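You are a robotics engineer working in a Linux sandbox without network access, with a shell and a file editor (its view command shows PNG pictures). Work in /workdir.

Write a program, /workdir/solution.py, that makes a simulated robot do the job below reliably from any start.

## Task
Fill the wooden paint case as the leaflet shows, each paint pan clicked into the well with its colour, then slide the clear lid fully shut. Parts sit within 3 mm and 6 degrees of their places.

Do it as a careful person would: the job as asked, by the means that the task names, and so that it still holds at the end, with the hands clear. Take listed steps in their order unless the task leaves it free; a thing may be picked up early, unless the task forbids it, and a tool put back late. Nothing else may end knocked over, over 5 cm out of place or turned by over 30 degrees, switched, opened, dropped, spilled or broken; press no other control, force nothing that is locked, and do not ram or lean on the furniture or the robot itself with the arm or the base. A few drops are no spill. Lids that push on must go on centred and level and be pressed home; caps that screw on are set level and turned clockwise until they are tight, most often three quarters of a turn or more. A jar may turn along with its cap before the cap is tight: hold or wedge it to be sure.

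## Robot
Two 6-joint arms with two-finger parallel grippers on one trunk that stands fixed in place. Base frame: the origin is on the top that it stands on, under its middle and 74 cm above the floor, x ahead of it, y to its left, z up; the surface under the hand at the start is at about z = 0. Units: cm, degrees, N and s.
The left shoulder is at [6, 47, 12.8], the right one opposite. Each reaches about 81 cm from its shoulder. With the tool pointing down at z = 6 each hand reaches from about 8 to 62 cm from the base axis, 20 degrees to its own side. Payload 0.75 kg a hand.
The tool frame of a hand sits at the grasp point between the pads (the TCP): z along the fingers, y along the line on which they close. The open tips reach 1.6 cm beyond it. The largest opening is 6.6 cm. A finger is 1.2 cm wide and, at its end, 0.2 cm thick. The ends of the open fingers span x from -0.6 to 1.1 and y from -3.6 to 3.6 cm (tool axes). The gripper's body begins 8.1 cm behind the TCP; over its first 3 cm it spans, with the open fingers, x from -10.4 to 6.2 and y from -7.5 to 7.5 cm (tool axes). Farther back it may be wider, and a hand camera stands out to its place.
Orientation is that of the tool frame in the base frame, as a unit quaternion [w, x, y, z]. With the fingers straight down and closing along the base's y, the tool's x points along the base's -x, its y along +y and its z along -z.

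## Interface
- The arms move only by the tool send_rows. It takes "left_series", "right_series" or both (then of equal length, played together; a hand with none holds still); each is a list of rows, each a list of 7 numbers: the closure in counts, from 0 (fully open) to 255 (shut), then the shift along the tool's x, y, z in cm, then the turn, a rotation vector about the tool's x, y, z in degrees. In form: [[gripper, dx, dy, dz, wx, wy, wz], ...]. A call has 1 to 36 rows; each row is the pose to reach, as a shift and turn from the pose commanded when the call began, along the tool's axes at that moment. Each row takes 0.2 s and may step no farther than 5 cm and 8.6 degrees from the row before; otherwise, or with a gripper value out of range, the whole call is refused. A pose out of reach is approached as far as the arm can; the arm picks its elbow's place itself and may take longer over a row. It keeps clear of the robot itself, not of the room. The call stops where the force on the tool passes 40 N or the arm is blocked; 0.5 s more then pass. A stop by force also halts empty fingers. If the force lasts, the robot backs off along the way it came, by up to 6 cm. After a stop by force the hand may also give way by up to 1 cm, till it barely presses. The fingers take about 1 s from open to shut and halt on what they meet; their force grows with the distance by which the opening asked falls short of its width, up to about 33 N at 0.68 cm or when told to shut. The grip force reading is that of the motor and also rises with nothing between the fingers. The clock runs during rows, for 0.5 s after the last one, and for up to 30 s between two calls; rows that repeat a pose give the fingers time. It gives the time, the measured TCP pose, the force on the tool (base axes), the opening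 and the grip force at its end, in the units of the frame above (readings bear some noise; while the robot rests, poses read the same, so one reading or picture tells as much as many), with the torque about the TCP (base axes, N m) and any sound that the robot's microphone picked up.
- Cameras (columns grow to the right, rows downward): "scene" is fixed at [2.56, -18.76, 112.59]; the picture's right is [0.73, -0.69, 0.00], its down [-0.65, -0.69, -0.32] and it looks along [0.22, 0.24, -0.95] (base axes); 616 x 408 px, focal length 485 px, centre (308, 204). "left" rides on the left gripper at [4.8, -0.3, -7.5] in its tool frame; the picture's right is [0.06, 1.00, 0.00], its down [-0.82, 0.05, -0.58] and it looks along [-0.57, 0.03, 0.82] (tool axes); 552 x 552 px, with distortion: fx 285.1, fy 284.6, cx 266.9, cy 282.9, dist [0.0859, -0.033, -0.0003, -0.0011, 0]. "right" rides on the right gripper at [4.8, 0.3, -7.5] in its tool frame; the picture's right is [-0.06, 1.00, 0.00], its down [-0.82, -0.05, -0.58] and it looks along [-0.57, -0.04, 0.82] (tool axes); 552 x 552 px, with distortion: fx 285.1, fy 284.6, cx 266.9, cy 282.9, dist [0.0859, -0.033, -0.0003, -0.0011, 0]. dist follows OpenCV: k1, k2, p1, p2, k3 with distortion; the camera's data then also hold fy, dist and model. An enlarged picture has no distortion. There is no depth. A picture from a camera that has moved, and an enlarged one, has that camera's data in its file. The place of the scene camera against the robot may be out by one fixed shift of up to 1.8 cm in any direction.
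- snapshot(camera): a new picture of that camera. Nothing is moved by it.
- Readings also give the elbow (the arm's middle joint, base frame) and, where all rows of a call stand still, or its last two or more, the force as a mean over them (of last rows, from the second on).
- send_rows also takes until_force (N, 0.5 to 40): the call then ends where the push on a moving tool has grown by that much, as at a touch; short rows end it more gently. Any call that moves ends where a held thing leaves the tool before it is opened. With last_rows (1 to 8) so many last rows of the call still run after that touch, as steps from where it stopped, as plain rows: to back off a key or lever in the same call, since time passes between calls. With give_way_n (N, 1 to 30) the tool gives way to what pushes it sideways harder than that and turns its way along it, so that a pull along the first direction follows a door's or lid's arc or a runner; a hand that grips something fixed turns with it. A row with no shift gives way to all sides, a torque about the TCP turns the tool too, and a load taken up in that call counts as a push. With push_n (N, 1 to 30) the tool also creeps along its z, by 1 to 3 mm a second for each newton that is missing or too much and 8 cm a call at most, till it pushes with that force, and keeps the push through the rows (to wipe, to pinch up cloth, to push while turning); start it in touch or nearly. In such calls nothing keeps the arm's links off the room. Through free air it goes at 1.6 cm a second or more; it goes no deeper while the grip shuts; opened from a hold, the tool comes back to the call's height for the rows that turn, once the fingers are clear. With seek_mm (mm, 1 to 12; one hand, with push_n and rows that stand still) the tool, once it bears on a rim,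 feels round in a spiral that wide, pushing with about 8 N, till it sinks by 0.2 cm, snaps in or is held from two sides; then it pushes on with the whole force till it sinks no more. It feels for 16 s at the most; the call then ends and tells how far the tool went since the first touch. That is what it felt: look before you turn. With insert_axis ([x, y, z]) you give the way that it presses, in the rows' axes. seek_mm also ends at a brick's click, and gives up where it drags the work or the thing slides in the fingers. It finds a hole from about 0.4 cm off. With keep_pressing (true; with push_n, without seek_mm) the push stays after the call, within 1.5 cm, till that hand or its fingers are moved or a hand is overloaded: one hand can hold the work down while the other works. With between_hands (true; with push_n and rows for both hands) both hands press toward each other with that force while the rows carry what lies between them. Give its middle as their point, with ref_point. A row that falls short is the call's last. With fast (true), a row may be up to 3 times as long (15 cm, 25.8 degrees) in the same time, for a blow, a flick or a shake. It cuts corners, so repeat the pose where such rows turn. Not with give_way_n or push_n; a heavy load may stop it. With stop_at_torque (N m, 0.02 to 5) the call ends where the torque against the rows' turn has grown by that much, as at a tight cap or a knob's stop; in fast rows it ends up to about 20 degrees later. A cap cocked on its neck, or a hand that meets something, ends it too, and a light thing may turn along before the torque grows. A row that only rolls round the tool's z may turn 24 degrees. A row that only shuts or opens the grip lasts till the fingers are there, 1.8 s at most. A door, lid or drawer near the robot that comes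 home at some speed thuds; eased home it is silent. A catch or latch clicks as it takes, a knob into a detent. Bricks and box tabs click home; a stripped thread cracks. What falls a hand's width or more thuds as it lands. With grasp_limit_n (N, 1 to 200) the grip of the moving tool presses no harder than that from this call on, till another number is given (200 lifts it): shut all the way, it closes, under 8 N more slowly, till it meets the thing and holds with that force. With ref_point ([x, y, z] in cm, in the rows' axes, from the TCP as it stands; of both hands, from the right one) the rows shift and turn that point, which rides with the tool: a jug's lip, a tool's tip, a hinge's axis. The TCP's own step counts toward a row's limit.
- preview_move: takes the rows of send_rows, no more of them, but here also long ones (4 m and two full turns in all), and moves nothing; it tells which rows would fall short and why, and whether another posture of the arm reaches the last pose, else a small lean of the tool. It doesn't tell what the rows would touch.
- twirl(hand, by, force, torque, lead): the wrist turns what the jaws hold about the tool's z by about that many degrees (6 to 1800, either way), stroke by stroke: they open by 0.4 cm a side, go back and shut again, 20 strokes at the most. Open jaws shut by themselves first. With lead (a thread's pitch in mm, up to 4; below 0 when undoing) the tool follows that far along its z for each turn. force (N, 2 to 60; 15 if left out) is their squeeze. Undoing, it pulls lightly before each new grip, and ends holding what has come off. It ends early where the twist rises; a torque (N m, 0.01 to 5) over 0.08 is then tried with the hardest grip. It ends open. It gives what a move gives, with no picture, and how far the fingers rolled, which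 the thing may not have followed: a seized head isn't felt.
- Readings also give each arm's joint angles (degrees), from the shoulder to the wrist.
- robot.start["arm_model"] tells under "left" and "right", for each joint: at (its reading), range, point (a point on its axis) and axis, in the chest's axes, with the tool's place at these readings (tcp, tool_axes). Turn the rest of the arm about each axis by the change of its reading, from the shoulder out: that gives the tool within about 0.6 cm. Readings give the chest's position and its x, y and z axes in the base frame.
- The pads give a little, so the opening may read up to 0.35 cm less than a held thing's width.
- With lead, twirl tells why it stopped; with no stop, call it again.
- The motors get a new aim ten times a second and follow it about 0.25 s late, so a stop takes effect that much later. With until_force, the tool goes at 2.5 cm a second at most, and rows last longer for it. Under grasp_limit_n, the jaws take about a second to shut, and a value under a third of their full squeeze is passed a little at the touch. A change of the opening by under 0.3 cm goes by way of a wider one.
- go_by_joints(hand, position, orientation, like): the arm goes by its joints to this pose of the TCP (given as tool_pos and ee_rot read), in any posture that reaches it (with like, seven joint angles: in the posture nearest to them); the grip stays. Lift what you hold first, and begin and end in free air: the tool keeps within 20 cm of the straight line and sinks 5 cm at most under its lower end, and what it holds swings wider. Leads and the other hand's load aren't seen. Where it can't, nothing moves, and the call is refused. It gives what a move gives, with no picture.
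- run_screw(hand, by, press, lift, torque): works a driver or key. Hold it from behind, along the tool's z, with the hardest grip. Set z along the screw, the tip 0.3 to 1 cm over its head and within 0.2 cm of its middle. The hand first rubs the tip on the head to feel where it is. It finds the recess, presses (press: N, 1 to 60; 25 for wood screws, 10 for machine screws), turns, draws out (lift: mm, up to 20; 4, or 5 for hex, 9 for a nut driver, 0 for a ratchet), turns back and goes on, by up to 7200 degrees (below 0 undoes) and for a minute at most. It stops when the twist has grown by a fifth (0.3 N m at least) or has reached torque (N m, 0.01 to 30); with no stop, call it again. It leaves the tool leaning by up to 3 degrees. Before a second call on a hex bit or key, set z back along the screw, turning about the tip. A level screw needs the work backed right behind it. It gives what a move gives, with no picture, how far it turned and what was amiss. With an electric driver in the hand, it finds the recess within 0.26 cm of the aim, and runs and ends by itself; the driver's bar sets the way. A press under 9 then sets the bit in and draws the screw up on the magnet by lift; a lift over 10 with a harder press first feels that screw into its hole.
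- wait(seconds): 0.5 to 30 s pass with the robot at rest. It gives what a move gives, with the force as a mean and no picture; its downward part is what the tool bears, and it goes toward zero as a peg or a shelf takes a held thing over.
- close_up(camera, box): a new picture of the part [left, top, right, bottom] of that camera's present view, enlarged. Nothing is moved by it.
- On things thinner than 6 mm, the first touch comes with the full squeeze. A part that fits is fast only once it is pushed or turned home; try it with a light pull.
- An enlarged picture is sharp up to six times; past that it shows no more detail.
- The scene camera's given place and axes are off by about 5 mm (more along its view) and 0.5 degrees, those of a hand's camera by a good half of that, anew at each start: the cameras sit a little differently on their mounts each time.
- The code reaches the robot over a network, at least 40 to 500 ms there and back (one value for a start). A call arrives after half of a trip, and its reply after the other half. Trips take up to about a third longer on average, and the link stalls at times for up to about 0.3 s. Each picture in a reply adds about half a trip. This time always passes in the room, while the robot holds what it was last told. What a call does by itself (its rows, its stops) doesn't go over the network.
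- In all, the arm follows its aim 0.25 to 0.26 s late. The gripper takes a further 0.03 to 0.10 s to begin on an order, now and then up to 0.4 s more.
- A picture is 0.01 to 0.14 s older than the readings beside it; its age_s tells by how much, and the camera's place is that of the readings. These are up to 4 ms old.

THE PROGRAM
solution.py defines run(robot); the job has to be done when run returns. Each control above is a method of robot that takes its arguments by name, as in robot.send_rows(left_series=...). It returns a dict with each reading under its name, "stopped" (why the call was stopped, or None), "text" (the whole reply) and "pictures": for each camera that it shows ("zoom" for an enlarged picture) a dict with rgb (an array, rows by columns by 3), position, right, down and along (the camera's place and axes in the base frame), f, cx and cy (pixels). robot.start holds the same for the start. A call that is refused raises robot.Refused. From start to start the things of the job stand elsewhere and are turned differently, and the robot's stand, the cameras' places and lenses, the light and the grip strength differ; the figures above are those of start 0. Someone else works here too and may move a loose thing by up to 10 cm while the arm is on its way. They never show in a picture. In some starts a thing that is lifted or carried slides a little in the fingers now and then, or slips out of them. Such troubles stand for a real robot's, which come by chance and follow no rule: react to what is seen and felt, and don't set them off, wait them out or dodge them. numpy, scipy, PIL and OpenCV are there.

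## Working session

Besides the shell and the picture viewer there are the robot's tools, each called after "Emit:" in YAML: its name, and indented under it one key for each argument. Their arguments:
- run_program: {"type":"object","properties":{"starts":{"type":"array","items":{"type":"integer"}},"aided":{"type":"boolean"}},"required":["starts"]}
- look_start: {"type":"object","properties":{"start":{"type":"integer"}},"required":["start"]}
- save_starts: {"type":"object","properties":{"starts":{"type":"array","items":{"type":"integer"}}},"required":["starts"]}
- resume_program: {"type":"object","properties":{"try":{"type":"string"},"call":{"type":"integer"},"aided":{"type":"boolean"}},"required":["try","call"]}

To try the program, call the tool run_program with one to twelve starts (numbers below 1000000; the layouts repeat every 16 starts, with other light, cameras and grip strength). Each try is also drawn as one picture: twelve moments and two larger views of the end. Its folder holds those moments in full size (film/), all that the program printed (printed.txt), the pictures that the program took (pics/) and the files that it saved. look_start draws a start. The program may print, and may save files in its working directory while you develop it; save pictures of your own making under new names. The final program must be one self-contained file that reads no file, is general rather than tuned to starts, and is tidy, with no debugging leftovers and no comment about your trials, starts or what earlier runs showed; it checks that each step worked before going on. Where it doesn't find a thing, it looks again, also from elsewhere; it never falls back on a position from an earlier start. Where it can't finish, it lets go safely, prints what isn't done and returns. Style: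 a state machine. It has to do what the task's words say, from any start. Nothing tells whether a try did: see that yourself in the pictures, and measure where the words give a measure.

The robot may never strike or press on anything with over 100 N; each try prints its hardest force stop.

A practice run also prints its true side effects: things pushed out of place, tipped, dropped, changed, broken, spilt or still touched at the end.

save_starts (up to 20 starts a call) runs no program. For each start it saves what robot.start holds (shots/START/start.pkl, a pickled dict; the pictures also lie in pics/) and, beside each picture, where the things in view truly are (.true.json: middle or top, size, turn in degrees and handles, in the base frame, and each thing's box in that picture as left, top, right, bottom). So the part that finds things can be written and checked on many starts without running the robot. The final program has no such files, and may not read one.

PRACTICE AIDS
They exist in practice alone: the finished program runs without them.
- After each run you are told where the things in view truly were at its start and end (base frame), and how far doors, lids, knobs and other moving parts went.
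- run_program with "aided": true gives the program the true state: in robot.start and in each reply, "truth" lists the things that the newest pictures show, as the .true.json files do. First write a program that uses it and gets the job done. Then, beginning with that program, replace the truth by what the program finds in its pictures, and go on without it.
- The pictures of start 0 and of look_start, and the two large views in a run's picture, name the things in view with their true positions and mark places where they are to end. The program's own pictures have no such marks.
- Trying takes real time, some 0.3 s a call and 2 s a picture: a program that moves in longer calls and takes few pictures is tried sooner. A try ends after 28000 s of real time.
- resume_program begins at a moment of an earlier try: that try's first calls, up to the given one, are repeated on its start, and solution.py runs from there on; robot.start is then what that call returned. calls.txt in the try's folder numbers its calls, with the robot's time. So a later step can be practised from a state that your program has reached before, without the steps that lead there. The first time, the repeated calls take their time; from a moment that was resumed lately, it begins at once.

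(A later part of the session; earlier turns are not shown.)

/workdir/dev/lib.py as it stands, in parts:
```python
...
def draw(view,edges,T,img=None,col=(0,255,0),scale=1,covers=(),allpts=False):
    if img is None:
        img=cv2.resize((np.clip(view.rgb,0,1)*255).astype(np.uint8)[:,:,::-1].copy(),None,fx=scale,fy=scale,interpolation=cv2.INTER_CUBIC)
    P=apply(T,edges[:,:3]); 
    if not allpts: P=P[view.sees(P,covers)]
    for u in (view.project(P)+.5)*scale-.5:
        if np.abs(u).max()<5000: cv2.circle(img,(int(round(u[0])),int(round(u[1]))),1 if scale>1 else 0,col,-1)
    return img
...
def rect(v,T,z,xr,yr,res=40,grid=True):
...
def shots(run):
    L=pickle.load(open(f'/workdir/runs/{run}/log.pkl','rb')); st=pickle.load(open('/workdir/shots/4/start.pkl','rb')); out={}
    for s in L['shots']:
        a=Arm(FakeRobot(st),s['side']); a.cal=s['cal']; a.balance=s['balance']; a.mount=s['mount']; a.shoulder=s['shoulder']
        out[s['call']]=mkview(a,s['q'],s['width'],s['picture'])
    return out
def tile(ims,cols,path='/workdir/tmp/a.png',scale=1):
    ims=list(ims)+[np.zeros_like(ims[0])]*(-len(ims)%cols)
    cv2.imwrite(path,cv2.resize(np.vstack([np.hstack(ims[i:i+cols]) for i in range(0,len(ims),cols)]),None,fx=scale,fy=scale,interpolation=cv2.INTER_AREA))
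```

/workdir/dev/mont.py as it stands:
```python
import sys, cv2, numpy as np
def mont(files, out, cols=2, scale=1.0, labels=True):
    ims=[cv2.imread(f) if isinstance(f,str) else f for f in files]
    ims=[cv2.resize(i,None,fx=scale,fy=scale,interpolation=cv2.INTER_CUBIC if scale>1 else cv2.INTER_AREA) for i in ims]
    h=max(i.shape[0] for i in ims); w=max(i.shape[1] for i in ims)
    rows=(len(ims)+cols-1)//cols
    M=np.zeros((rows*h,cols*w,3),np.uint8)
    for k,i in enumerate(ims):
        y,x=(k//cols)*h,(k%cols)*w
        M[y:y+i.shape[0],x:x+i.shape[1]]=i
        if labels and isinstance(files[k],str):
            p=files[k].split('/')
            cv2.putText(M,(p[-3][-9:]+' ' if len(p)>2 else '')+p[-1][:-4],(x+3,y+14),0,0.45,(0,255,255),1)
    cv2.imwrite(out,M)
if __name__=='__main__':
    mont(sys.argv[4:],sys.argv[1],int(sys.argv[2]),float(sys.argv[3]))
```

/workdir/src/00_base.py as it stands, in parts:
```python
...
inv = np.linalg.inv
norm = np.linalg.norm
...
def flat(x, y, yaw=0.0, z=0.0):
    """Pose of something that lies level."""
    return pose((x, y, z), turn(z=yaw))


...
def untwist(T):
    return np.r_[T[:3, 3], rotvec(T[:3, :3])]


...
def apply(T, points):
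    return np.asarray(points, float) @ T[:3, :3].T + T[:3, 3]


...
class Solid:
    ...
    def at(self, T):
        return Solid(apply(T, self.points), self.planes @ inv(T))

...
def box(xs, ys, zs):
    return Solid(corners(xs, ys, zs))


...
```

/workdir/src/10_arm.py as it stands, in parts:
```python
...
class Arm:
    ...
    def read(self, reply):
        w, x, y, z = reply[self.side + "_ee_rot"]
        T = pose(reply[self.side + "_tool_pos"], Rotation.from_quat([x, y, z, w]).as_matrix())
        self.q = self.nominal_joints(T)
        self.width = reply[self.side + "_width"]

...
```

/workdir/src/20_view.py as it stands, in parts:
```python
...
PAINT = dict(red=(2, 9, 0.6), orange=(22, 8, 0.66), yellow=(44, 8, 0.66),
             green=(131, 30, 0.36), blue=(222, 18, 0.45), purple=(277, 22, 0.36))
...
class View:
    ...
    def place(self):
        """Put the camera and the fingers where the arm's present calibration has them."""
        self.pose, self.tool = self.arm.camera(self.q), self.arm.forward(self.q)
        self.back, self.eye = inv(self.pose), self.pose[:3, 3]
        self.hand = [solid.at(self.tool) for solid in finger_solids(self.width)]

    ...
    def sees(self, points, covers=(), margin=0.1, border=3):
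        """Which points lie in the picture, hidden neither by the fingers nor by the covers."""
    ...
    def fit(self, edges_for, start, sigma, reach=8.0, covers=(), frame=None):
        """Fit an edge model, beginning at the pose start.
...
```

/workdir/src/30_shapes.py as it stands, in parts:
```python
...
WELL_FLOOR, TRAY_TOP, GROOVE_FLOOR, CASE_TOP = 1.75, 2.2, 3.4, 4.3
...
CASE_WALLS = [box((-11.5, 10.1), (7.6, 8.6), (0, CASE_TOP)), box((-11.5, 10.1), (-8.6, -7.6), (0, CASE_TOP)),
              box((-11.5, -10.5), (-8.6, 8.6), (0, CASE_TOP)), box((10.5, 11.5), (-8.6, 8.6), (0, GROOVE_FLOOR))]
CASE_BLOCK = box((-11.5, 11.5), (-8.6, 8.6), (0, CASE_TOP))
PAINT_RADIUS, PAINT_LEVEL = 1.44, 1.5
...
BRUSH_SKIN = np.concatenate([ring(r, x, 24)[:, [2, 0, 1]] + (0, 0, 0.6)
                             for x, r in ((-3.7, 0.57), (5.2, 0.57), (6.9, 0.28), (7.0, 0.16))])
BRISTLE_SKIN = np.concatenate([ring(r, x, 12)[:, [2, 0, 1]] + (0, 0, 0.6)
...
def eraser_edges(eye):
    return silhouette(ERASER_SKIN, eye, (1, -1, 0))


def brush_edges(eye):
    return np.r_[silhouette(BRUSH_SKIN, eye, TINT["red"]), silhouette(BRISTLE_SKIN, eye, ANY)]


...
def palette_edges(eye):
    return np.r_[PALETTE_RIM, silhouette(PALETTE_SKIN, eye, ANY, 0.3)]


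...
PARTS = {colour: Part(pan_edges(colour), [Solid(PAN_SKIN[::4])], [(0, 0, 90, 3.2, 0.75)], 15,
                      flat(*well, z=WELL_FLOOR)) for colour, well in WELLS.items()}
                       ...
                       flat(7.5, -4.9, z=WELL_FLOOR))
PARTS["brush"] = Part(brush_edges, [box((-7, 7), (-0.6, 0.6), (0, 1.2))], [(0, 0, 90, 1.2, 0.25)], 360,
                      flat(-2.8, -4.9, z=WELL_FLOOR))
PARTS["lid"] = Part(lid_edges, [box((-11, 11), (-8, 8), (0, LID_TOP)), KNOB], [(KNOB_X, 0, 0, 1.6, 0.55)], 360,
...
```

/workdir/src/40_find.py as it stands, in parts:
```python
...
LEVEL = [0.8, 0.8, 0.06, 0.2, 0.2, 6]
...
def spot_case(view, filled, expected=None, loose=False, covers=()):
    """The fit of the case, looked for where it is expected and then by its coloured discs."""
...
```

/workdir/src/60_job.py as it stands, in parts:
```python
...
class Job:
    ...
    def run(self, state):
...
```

```bash
cd /workdir; grep -v "^\.\.\." runs/011_start4/printed.txt | cut -c1-170 | awk 'NR>120' | grep -v -e "STATE" | awk '{ if ($0 ~ /plan (palette|eraser|brush)/) p=1; if (p || $0 !~ /lower/) print }'
```

```text
215/159 grasped [-0.05 -0.03  0.06 -0.08  0.07 -0.29] 3.02
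220/162 held [-0.03 -0.03  0.02 -0.69  0.82 -0.  ] 1.0 40
220/162 case (array([ 0.  , -0.01,  0.01, -0.33, -0.03, -0.22]), np.float64(0.93), 316)
222/164 held [ 0.01 -0.01 -0.01 -0.46 -0.1  -0.  ] 1.0 40
225/168 left 0.16332507733162052 [ 0.01 -0.07  0.16  0.07  0.14 -0.24]
228/171    truth green [-0.  -0.1  2.6] yaw 2.0 tilt 0 [1.8, 3.3] case [34.1, 4.0, 2.2] -90.0 0
232/175    >> ['heard: snap']
234/177 pressed [ 0.04 -0.06 -0.    0.17  0.16  0.02] 9.983397157316418 ['heard: snap']
236/180 case (array([-0.  ,  0.02, -0.01, -0.13, -0.09,  0.22]), np.float64(0.95), 461)
236/180 final [-0.   -0.01 -0.12 -0.89  0.22 -0.  ] 1.0 48
236/181    truth green [-0.  -0.   2.5] yaw 2.0 tilt 0 [1.7, 3.2] case [34.1, 4.0, 2.2] -90.0 0
236/181 plan blue left 0.05 [42.38 25.97  2.35] pitch 0 relay False
239/183 part [-0.    0.04 -0.   -0.01  0.01  0.  ] 1.0 48
244/187 grasped [-0.01  0.07  0.07  0.3   0.54  0.12] 3.07
249/190 held [-0.02 -0.02  0.01 -0.47  0.15 -0.  ] 1.0 42
249/190 case (array([-0.05, -0.  ,  0.03, -0.17, -0.07, -0.08]), np.float64(0.9), 319)
251/192 held [-0.    0.01  0.    0.28  0.11  0.  ] 1.0 42
254/196 left 0.07602001255299654 [-0.02 -0.05  0.08  0.5   0.32  0.01]
256/199    truth blue [-0.  -0.   2.6] yaw -4.0 tilt 0 [1.8, 3.3] case [34.1, 4.0, 2.2] -90.0 0
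261/203    >> ['heard: snap']
263/205 pressed [ 0.03 -0.07 -0.03  0.22  0.04 -0.14] 9.266743768543153 ['heard: snap']
265/208 case (array([ 0.03, -0.01, -0.03, -0.1 , -0.05,  0.06]), np.float64(0.9), 476)
265/208 final [ 0.   -0.   -0.06 -0.54 -0.26 -0.  ] 1.0 48
265/209    truth blue [-0.  -0.   2.5] yaw -4.0 tilt 0 [1.7, 3.2] case [34.1, 4.0, 2.2] -90.0 0
265/209 plan purple left 0.08 [18.2   4.46  2.35] pitch 0 relay False
267/211 part [-0.02 -0.02  0.02 -0.   -0.01 -0.  ] 1.0 48
273/216 grasped [ 0.   -0.07 -0.09  0.04  0.11  0.26] 3.05
279/219 held [-0.03  0.    0.07  0.16  0.78 -0.  ] 0.98 41
279/219 case (array([-0.  , -0.03,  0.03, -0.15, -0.17, -0.06]), np.float64(0.84), 316)
280/221 held [ 0.   -0.02  0.03 -0.54 -0.32 -0.  ] 1.0 42
284/226 left 0.06689288834965038 [ 0.07 -0.01  0.07  0.58  0.28  0.15]
285/227    >> ['heard: snap']
286/229    truth purple [-0.  -0.   2.5] yaw 6.0 tilt 0 [1.7, 3.2] case [34.1, 4.0, 2.2] -90.0 0
292/234 pressed [-0.04  0.07 -0.02  0.2   0.23 -0.29] 9.978021337928388 ['heard: snap']
294/237 case (array([-0.  ,  0.03,  0.03, -0.21, -0.11,  0.07]), np.float64(0.84), 507)
294/237 final [-0.    0.01 -0.07 -0.19  0.56  0.  ] 1.0 48
294/238    truth purple [-0.  -0.   2.5] yaw 6.0 tilt 0 [1.7, 3.2] case [34.1, 4.0, 2.2] -90.0 0
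298/239 plan palette right 0.4 [ 20.26 -28.74   2.2 ] pitch 0 relay False
301/241 part [-0.07 -0.1   0.02 -0.02 -0.09 -0.  ] 0.78 126
304/243    lower [-0.01  0.01  0.51 -0.19  0.16  0.22] -2.8
304/244    lower [ 0.04  0.09  0.3  -0.2   0.16 -0.15] 1.1
305/245    lower [-0.08 -0.03 -0.   -0.7   0.54 -0.16] 3.1
306/246 grasped [-0.09 -0.04 -0.   -0.77  0.68 -0.16] 0.19
314/249 held [ 0.01 -0.01  0.1  -0.53 -1.39 -0.16] 0.89 63
314/249 case (array([ 0.08, -0.06, -0.  , -0.02,  0.03,  0.03]), np.float64(0.82), 101)
315/251 held [ 0.   -0.    0.01 -0.62 -0.33 -0.12] 0.86 61
315/251    lower [-0.04 -0.03  1.3   0.44 -0.77  0.  ] 2.5
316/252    lower [-0.06  0.11  0.97  0.69 -0.38 -0.1 ] 1.4
317/253    lower [ 0.05  0.01  0.53  0.45 -0.3  -0.11] 0.6
318/254    lower [ 0.04 -0.02  0.21  0.12 -0.13  0.04] -0.4
319/255    lower [ 0.04  0.07  0.11  0.37 -0.22  0.03] 1.6
320/256    lower [ 0.07  0.04 -0.05  0.28 -0.14  0.03] 0.9
320/256 left 0.046479540985585294 [ 0.07  0.04  0.05  0.28 -0.14  0.03]
322/259    truth palette [ 0.  -0.   2.5] yaw 0.0 tilt 0 [1.7, 3.2] case [34.1, 4.0, 2.2] -90.0 0
324/261    lower [-0.08 -0.08  0.46 -0.37  0.22  0.01] -1.9
325/262    lower [-0.01 -0.01  0.31 -0.2   0.22  0.  ] -0.9
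326/263    lower [ 0.09  0.15  0.26  0.2  -0.04 -0.  ] 1.5
327/264    lower [ 0.07  0.02  0.09 -0.21 -0.11 -0.01] 3.2
328/265 pressed [-0.12 -0.24 -1.15 -1.02  0.55 -0.03] 3.9260448903361933 []
330/268 case (array([-0.02,  0.02, -0.03,  0.05,  0.  , -0.05]), np.float64(0.89), 494)
330/268 final [-0.27  0.09 -0.33  0.25  7.21 -0.08] 0.79 165
330/269    truth palette [ 0.  -0.   2.5] yaw 0.0 tilt 0 [1.7, 3.2] case [34.1, 4.0, 2.2] -90.0 0
330/269 plan eraser right 1.65 [ 25.72 -12.75   2.3 ] pitch 0 relay False
335/271 part [-0.06 -0.16 -0.06  0.   -0.   -0.6 ] 1.0 73
337/273    lower [ 0.03  0.    0.48 -0.25 -0.02 -0.07] -2.0
338/274    lower [ 0.04  0.12  0.29 -0.02 -0.04 -0.2 ] 0.3
339/275    lower [-0.06  0.06 -0.07 -0.45  0.45  0.03] -1.6
340/276 grasped [-0.07  0.05 -0.1  -0.56  0.46  0.14] 1.9
347/279 held [-0.06  0.    0.04 -0.36  1.06 -0.08] 1.0 44
347/279 case (array([ 0.08, -0.02,  0.03,  0.02, -0.23,  0.08]), np.float64(0.91), 165)
349/281 held [-0.01 -0.    0.01 -0.07  0.44  0.04] 1.0 44
349/281    lower [-0.03 -0.01  1.31 -0.49 -0.13 -0.22] 0.1
350/282    lower [-0.    0.04  0.98 -0.4   0.25  0.26] -0.5
350/283    lower [-0.03 -0.    0.73 -0.64  0.5   0.09] -0.1
351/284    lower [-0.04  0.03  0.41 -0.81  0.5   0.08] -0.4
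352/285    lower [ 0.03  0.1   0.28 -0.57  0.41  0.07] 2.0
353/286    lower [ 0.05 -0.04 -0.15 -1.31  0.35 -0.26] -0.1
353/286 left -0.04820024988838165 [ 0.05 -0.04 -0.05 -1.31  0.35 -0.26]
355/289    truth eraser [ 0.1 -0.   2.5] yaw 0.0 tilt 0 [1.7, 3.2] case [34.1, 4.0, 2.2] -90.0 0
358/291    lower [-0.04 -0.01  0.71 -0.17  0.18  0.14] -1.1
358/292    lower [-0.01  0.07  0.44 -0.17  0.18  0.14] -1.1
359/293    lower [-0.04  0.02  0.3  -0.26  0.1  -0.2 ] 2.1
360/294    lower [-0.01  0.06  0.25 -0.17  0.18 -0.2 ] 4.3
361/295 pressed [ 0.03  0.08 -0.03 -0.17  0.02 -0.2 ] 10.025770170590055 []
364/298 case (array([-0.01, -0.1 , -0.03,  0.  , -0.08, -0.46]), np.float64(0.85), 430)
364/298 final [-0.04  0.03 -0.1  -1.53  0.35 -0.06] 0.92 67
364/299    truth eraser [-0.01  0.03  2.5 ] yaw 0.0 tilt 0 [1.7, 3.2] case [34.0, 3.9, 2.2] -91.0 0
364/299 plan brush right 2.19 [ 39.   -13.41   2.  ] pitch 12 relay False
367/301 part [ 0.21  0.04  0.   -0.    0.03  0.26] 0.88 106
370/303    lower [-0.05 -0.01  0.53 -0.19  0.33 -0.1 ] -0.9
371/304    lower [ 0.02 -0.05  0.19 -0.55  0.29 -0.03] -1.8
372/305    lower [ 0.05  0.06  0.09 -0.3   0.09 -0.02] -0.4
373/306 grasped [ 0.11  0.15  0.12 -0.18 -0.14  0.23] 1.1
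380/309 held [ 0.45 -0.01  0.4   0.45  0.07  0.15] 0.97 83
380/309 case (array([-0.05,  0.05, -0.02,  0.13, -0.  , -0.11]), np.float64(0.8), 63)
382/311 held [ 0.1  -0.    0.06  0.44  0.06  0.08] 0.88 75
382/312    lower [-0.07  0.06  1.42  0.31 -0.16 -0.06] -6.5
383/313    lower [ 0.04  0.14  1.36  0.65 -0.39  0.4 ] 0.5
384/314    lower [ 0.01  0.07  1.05  0.16 -0.19  0.18] -0.7
385/315    lower [-0.04 -0.03  0.66 -0.34  0.17 -0.03] -2.1
386/316    lower [-0.    0.06  0.64 -0.26  0.11 -0.19] -0.7
386/317    lower [ 0.01  0.08  0.63 -0.33  0.15  0.14] -0.1
387/318    lower [ 0.02  0.09  0.63 -0.34 -0.01  0.13] 2.4
388/319    lower [ 0.04  0.1   0.61 -0.5   0.16  0.15] 2.5
389/320    lower [ 0.05  0.11  0.6  -0.58  0.26  0.01] 3.5
390/321    lower [ 0.06  0.13  0.59 -0.58  0.28 -0.15] 5.2
390/322 left 0.68568485853923 [ 0.07  0.13  0.69 -0.66  0.36 -0.14]
393/325    truth brush [-0.61 -0.06  2.5 ] yaw 0.0 tilt 0 [2.0, 3.1] case [34.0, 4.0, 2.2] -91.0 0
395/327    lower [-0.05 -0.02  0.67 -0.45  0.12  0.04] -15.3
396/328    lower [ 0.11  0.34  0.66  0.6  -0.3  -0.1 ] 0.6
397/329    lower [ 0.    0.09  0.58 -0.29 -0.05  0.02] 1.0
397/330    lower [ 0.01  0.09  0.56 -0.37  0.03  0.04] 2.3
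398/331    lower [ 0.02  0.09  0.56 -0.37  0.03  0.04] 4.5
399/332 pressed [-0.    0.09  0.24 -0.62 -0.06  0.2 ] 8.815712373420395 []
402/335 case (array([-0.05, -0.11, -0.04,  0.17, -0.03,  0.25]), np.float64(0.92), 238)
402/335 final [-0.01 -0.07  0.39 -0.59  2.34  0.07] 0.85 105
402/336    truth brush [-0.61 -0.16  2.5 ] yaw 0.0 tilt 0 [2.0, 3.1] case [33.9, 3.9, 2.2] -91.0 0
```

```bash
cd /workdir; sed -i "s/    dump(); print('\\\\n'\*1+'.'\*1500)/    dump(); print(' '*1500)/" dev/spy.py; tail -1 dev/spy.py; cat > dev/t1.py <<'E'
exec(open('/workdir/dev/lib.py').read())
V=shots('011_start4'); ims=[]
src=flat(38.6+.41,-13.4,-165); 
v=V[301]; ims.append(draw(v,brush_edges(apply(inv(src),v.eye)),src))
case=flat(34.45,3.85,-90.6); T=case@PARTS['brush'].seat@flat(-.6,-.1,z=.25)
for c in (309,311): ims.append(draw(V[c],np.zeros((1,12)),src))
v=V[335]; ims.append(draw(v,brush_edges(apply(inv(T),v.eye)),T))
v=V[268]; T=flat(34.5,3.95,-90.1)@PARTS['palette'].seat; ims.append(draw(v,palette_edges(apply(inv(T),v.eye)),T))
v=V[298]; T=flat(34.45,3.88,-90.5)@PARTS['eraser'].seat; ims.append(draw(v,eraser_edges(apply(inv(T),v.eye)),T))
tile(ims,3)
E
python3 dev/t1.py
```

```text
    dump(); print(' '*1500)
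```

View /workdir/tmp/a.png

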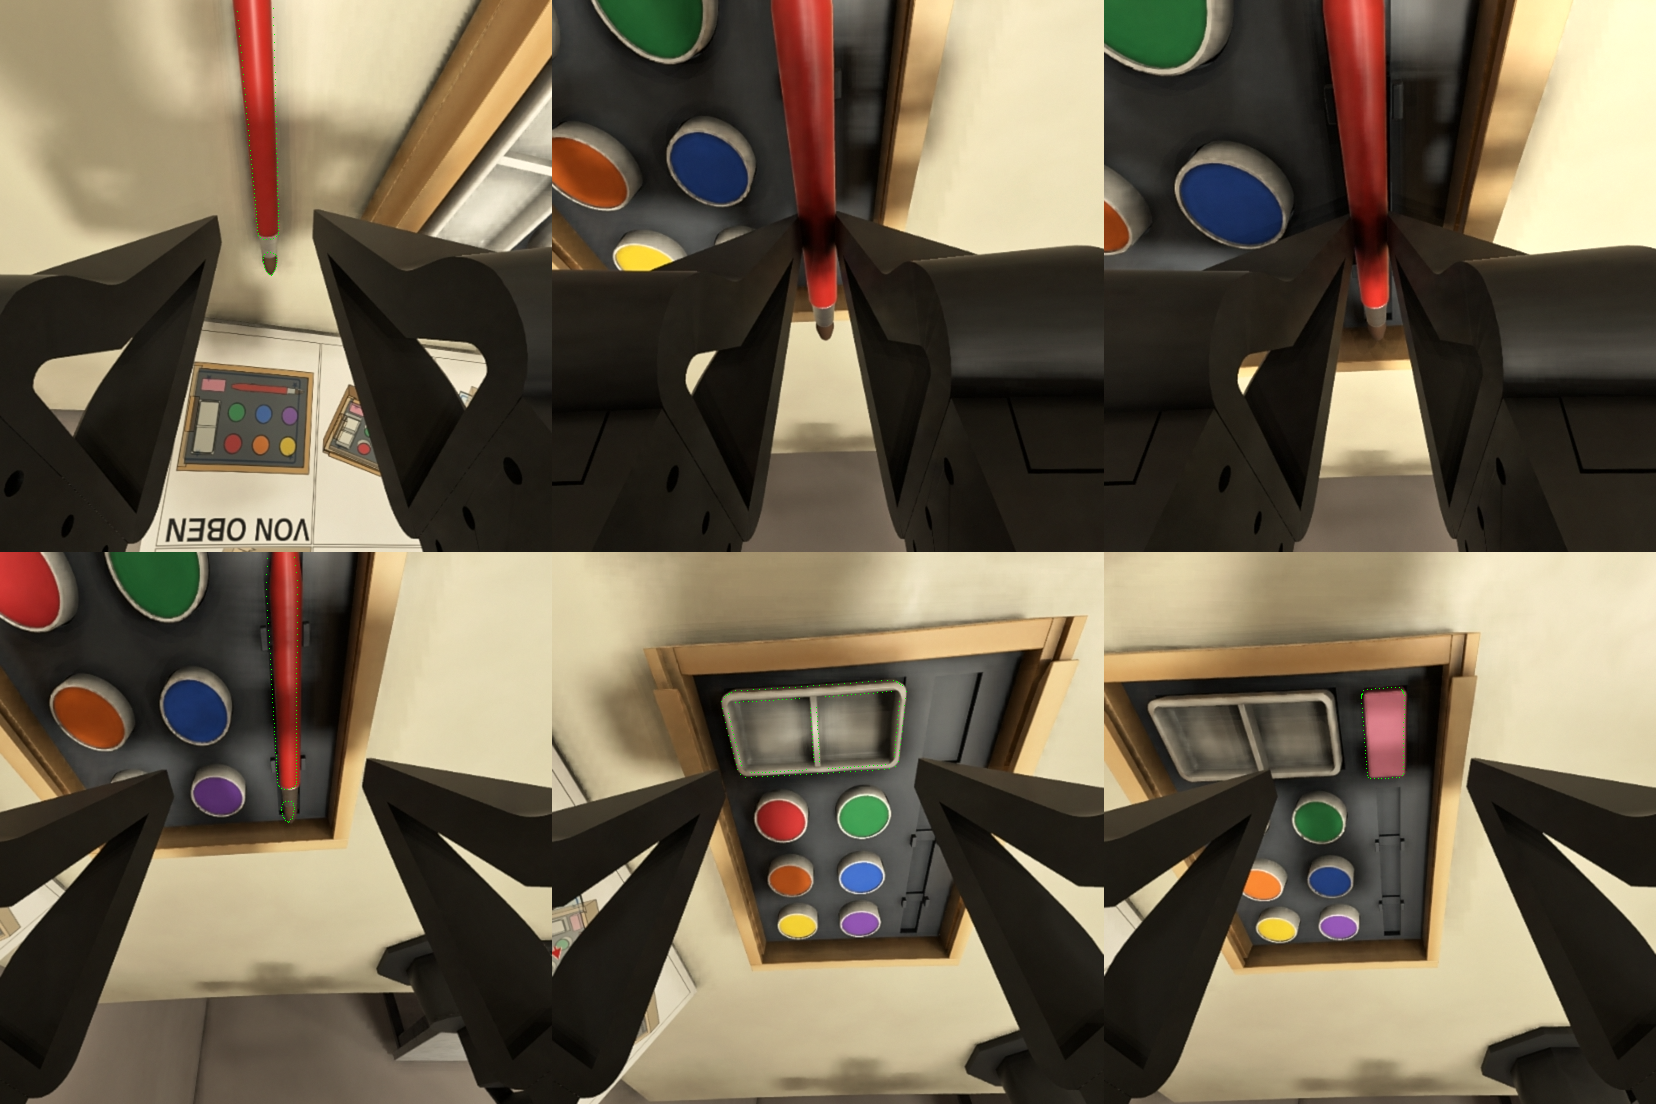

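```bash
cd /workdir; cat > dev/t1.py <<'E'
exec(open('/workdir/dev/lib.py').read())
ims=[]
for run,calls in(('011_start4',None),('009_start4',None)):
  V=shots(run); src=flat(38.6+.41,-13.4,-165)
  for c,v in V.items():
    if c>305 or (run[2]=='9' and c>165): continue
    if c<63:
        v.arm.cal=[w for k,w in V.items() if k>63 and w.arm.side==v.arm.side][0].arm.cal; v.place()
    if norm(v.eye-src[:3,3])<32 and v.sees(apply(src,BRUSH_SKIN),[CASE_BLOCK.at(flat(34.4,4,-90))]).mean()>.45:
        f=v.fit(brush_edges,src,LEVEL,10); print(run,c,v.eye,untwist(inv(src)@f.pose),f.score)
        ims.append(rect(v,f.pose,0.6,(-8,8),(-1.2,1.2),res=100))
tile(ims[:7],1)
E
python3 dev/t1.py
```

```text
011_start4 20 [38.16  9.84 20.49] [-0.14  0.4  -0.   -0.    0.01 -1.69] 0.8837209302325582
011_start4 22 [40.11  4.82 22.91] [-0.05  0.09 -0.03 -0.    0.01 -0.16] 0.7263157894736842
011_start4 49 [33.69  7.15 23.18] [ 0.1   0.19 -0.05  0.    0.02  0.14] 0.9236111111111112
011_start4 65 [16.15 -1.16 13.97] [-0.08  0.1  -0.05  0.   -0.1   0.9 ] 0.5379310344827586
011_start4 271 [ 21.54 -11.9   14.74] [-0.07  0.11 -0.03 -0.    0.05  0.43] 0.9455782312925171
009_start4 21 [38.1   9.68 20.46] [-0.14  0.42 -0.   -0.    0.01 -1.49] 0.8536585365853658
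009_start4 23 [40.07  4.55 23.04] [-0.05  0.2  -0.03  0.    0.01 -0.3 ] 0.7263157894736842
009_start4 50 [33.67  7.14 23.33] [ 0.06  0.32 -0.05  0.    0.02 -0.1 ] 0.9097222222222222
009_start4 66 [16.47 -0.63 13.9 ] [-0.11  0.3  -0.03  0.   -0.06  0.75] 0.5310344827586206
009_start4 151 [ 21.55 -11.88  14.74] [-0.19 -0.04 -0.04 -0.    0.03  0.41] 0.9251700680272109
```

View /workdir/tmp/a.png

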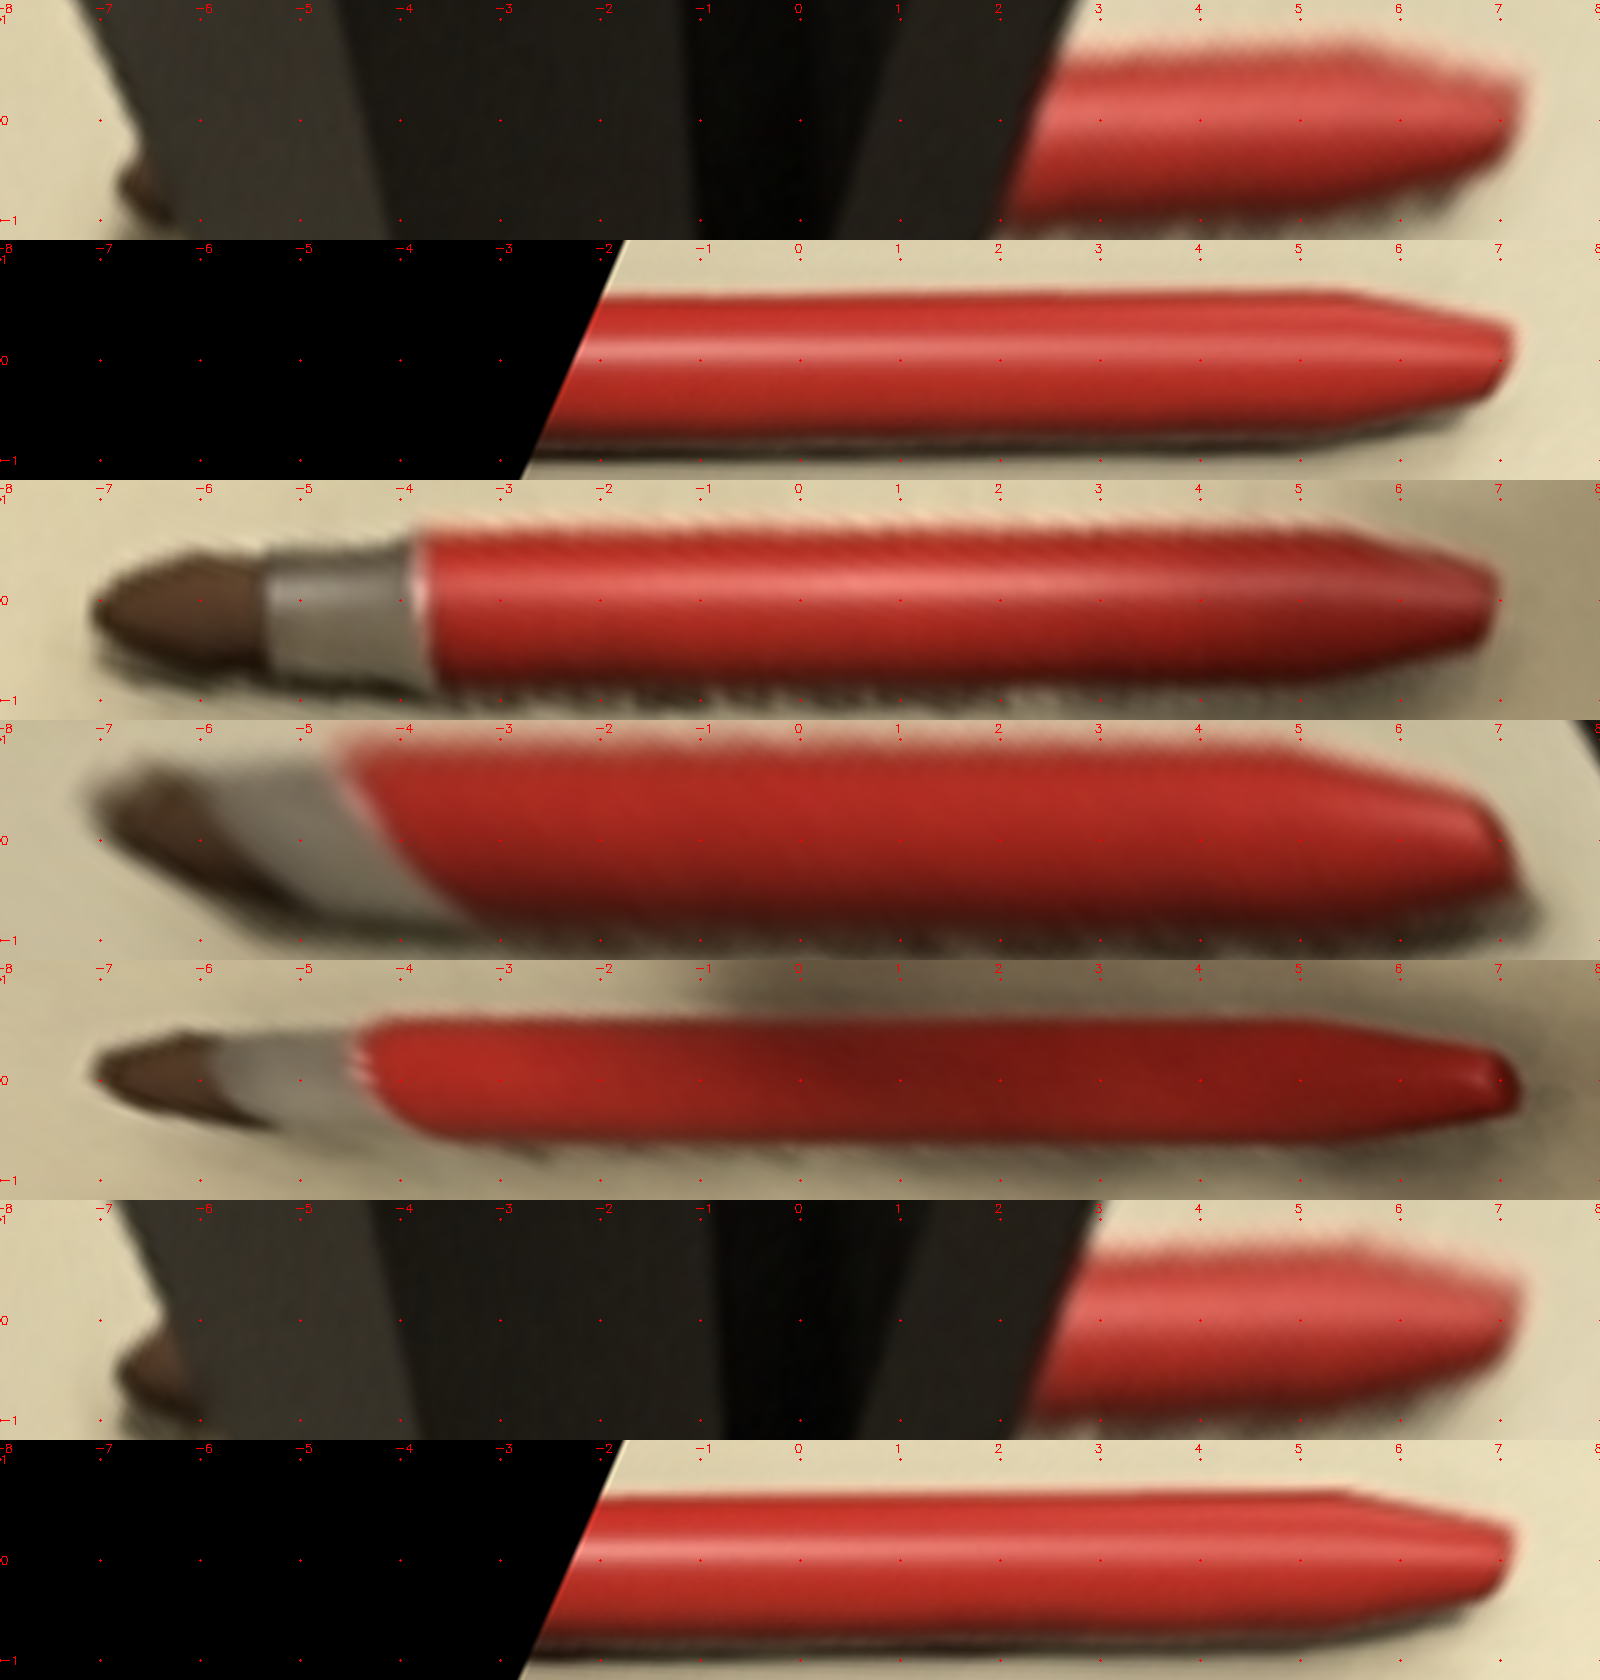

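```bash
cd /workdir; python3 - <<'E'
p='src/30_shapes.py'; s=open(p).read()
s=s.replace("((-3.7, 0.57), (5.2, 0.57), (6.9, 0.28), (7.0, 0.16))","((-3.8, 0.6), (5.3, 0.6), (6.9, 0.3), (7.0, 0.2))")
s=s.replace("""[(0, 0, 90, 1.2, 0.25)], 360,
                      flat(-2.8, -4.9, z=WELL_FLOOR))""","""[(1.5, 0, 90, 1.2, 0.28)], 360,
                      flat(-2.8, -4.9, z=1.9))""")
s=s.replace("CASE_BLOCK = ","TRAY = box((-10.5, 10.5), (-7.6, 7.6), (0, TRAY_TOP))\nCASE_BLOCK = ")
open(p,'w').write(s)
E
cat > dev/t1.py <<'E'
exec(open('/workdir/dev/lib.py').read())
V=shots('011_start4'); ims=[]
for c in (268,298,279,249):
    v=V[c]; filled=list(PAINT)+(['palette'] if c>260 else [])+(['eraser'] if c>290 else [])
    case=spot_case(v,filled,flat(34.45,3.9,-90.2)).pose; print(c,apply(inv(case),v.eye))
    if c in(268,298):
        n='palette' if c==268 else 'eraser'; seat=case@PARTS[n].seat
        f=v.fit(PARTS[n].edges,seat,[.3,.3,.15,2,2,3],8,[s.at(case) for s in CASE_WALLS+[TRAY]]); print(n,untwist(inv(seat)@f.pose),f.score,f.count)
    for yr in((-9.5,-6.5),(6.5,9.5)):
        ims.append(rect(v,case,3.4,(8.5,12.5),yr,res=110))
tile(ims,4)
E
python3 dev/t1.py
```

```text
268 [11.81  1.6  17.86]
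palette [-0.03  0.07 -0.03 -0.01  0.47 -0.06] 0.9611111111111111 173
298 [11.86 -4.36 17.92]
eraser [-0.01  0.07 -0.04 -0.19 -0.27 -0.07] 1.0 59
279 [11.74 -5.35 15.57]
249 [11.83  1.42 15.71]
```

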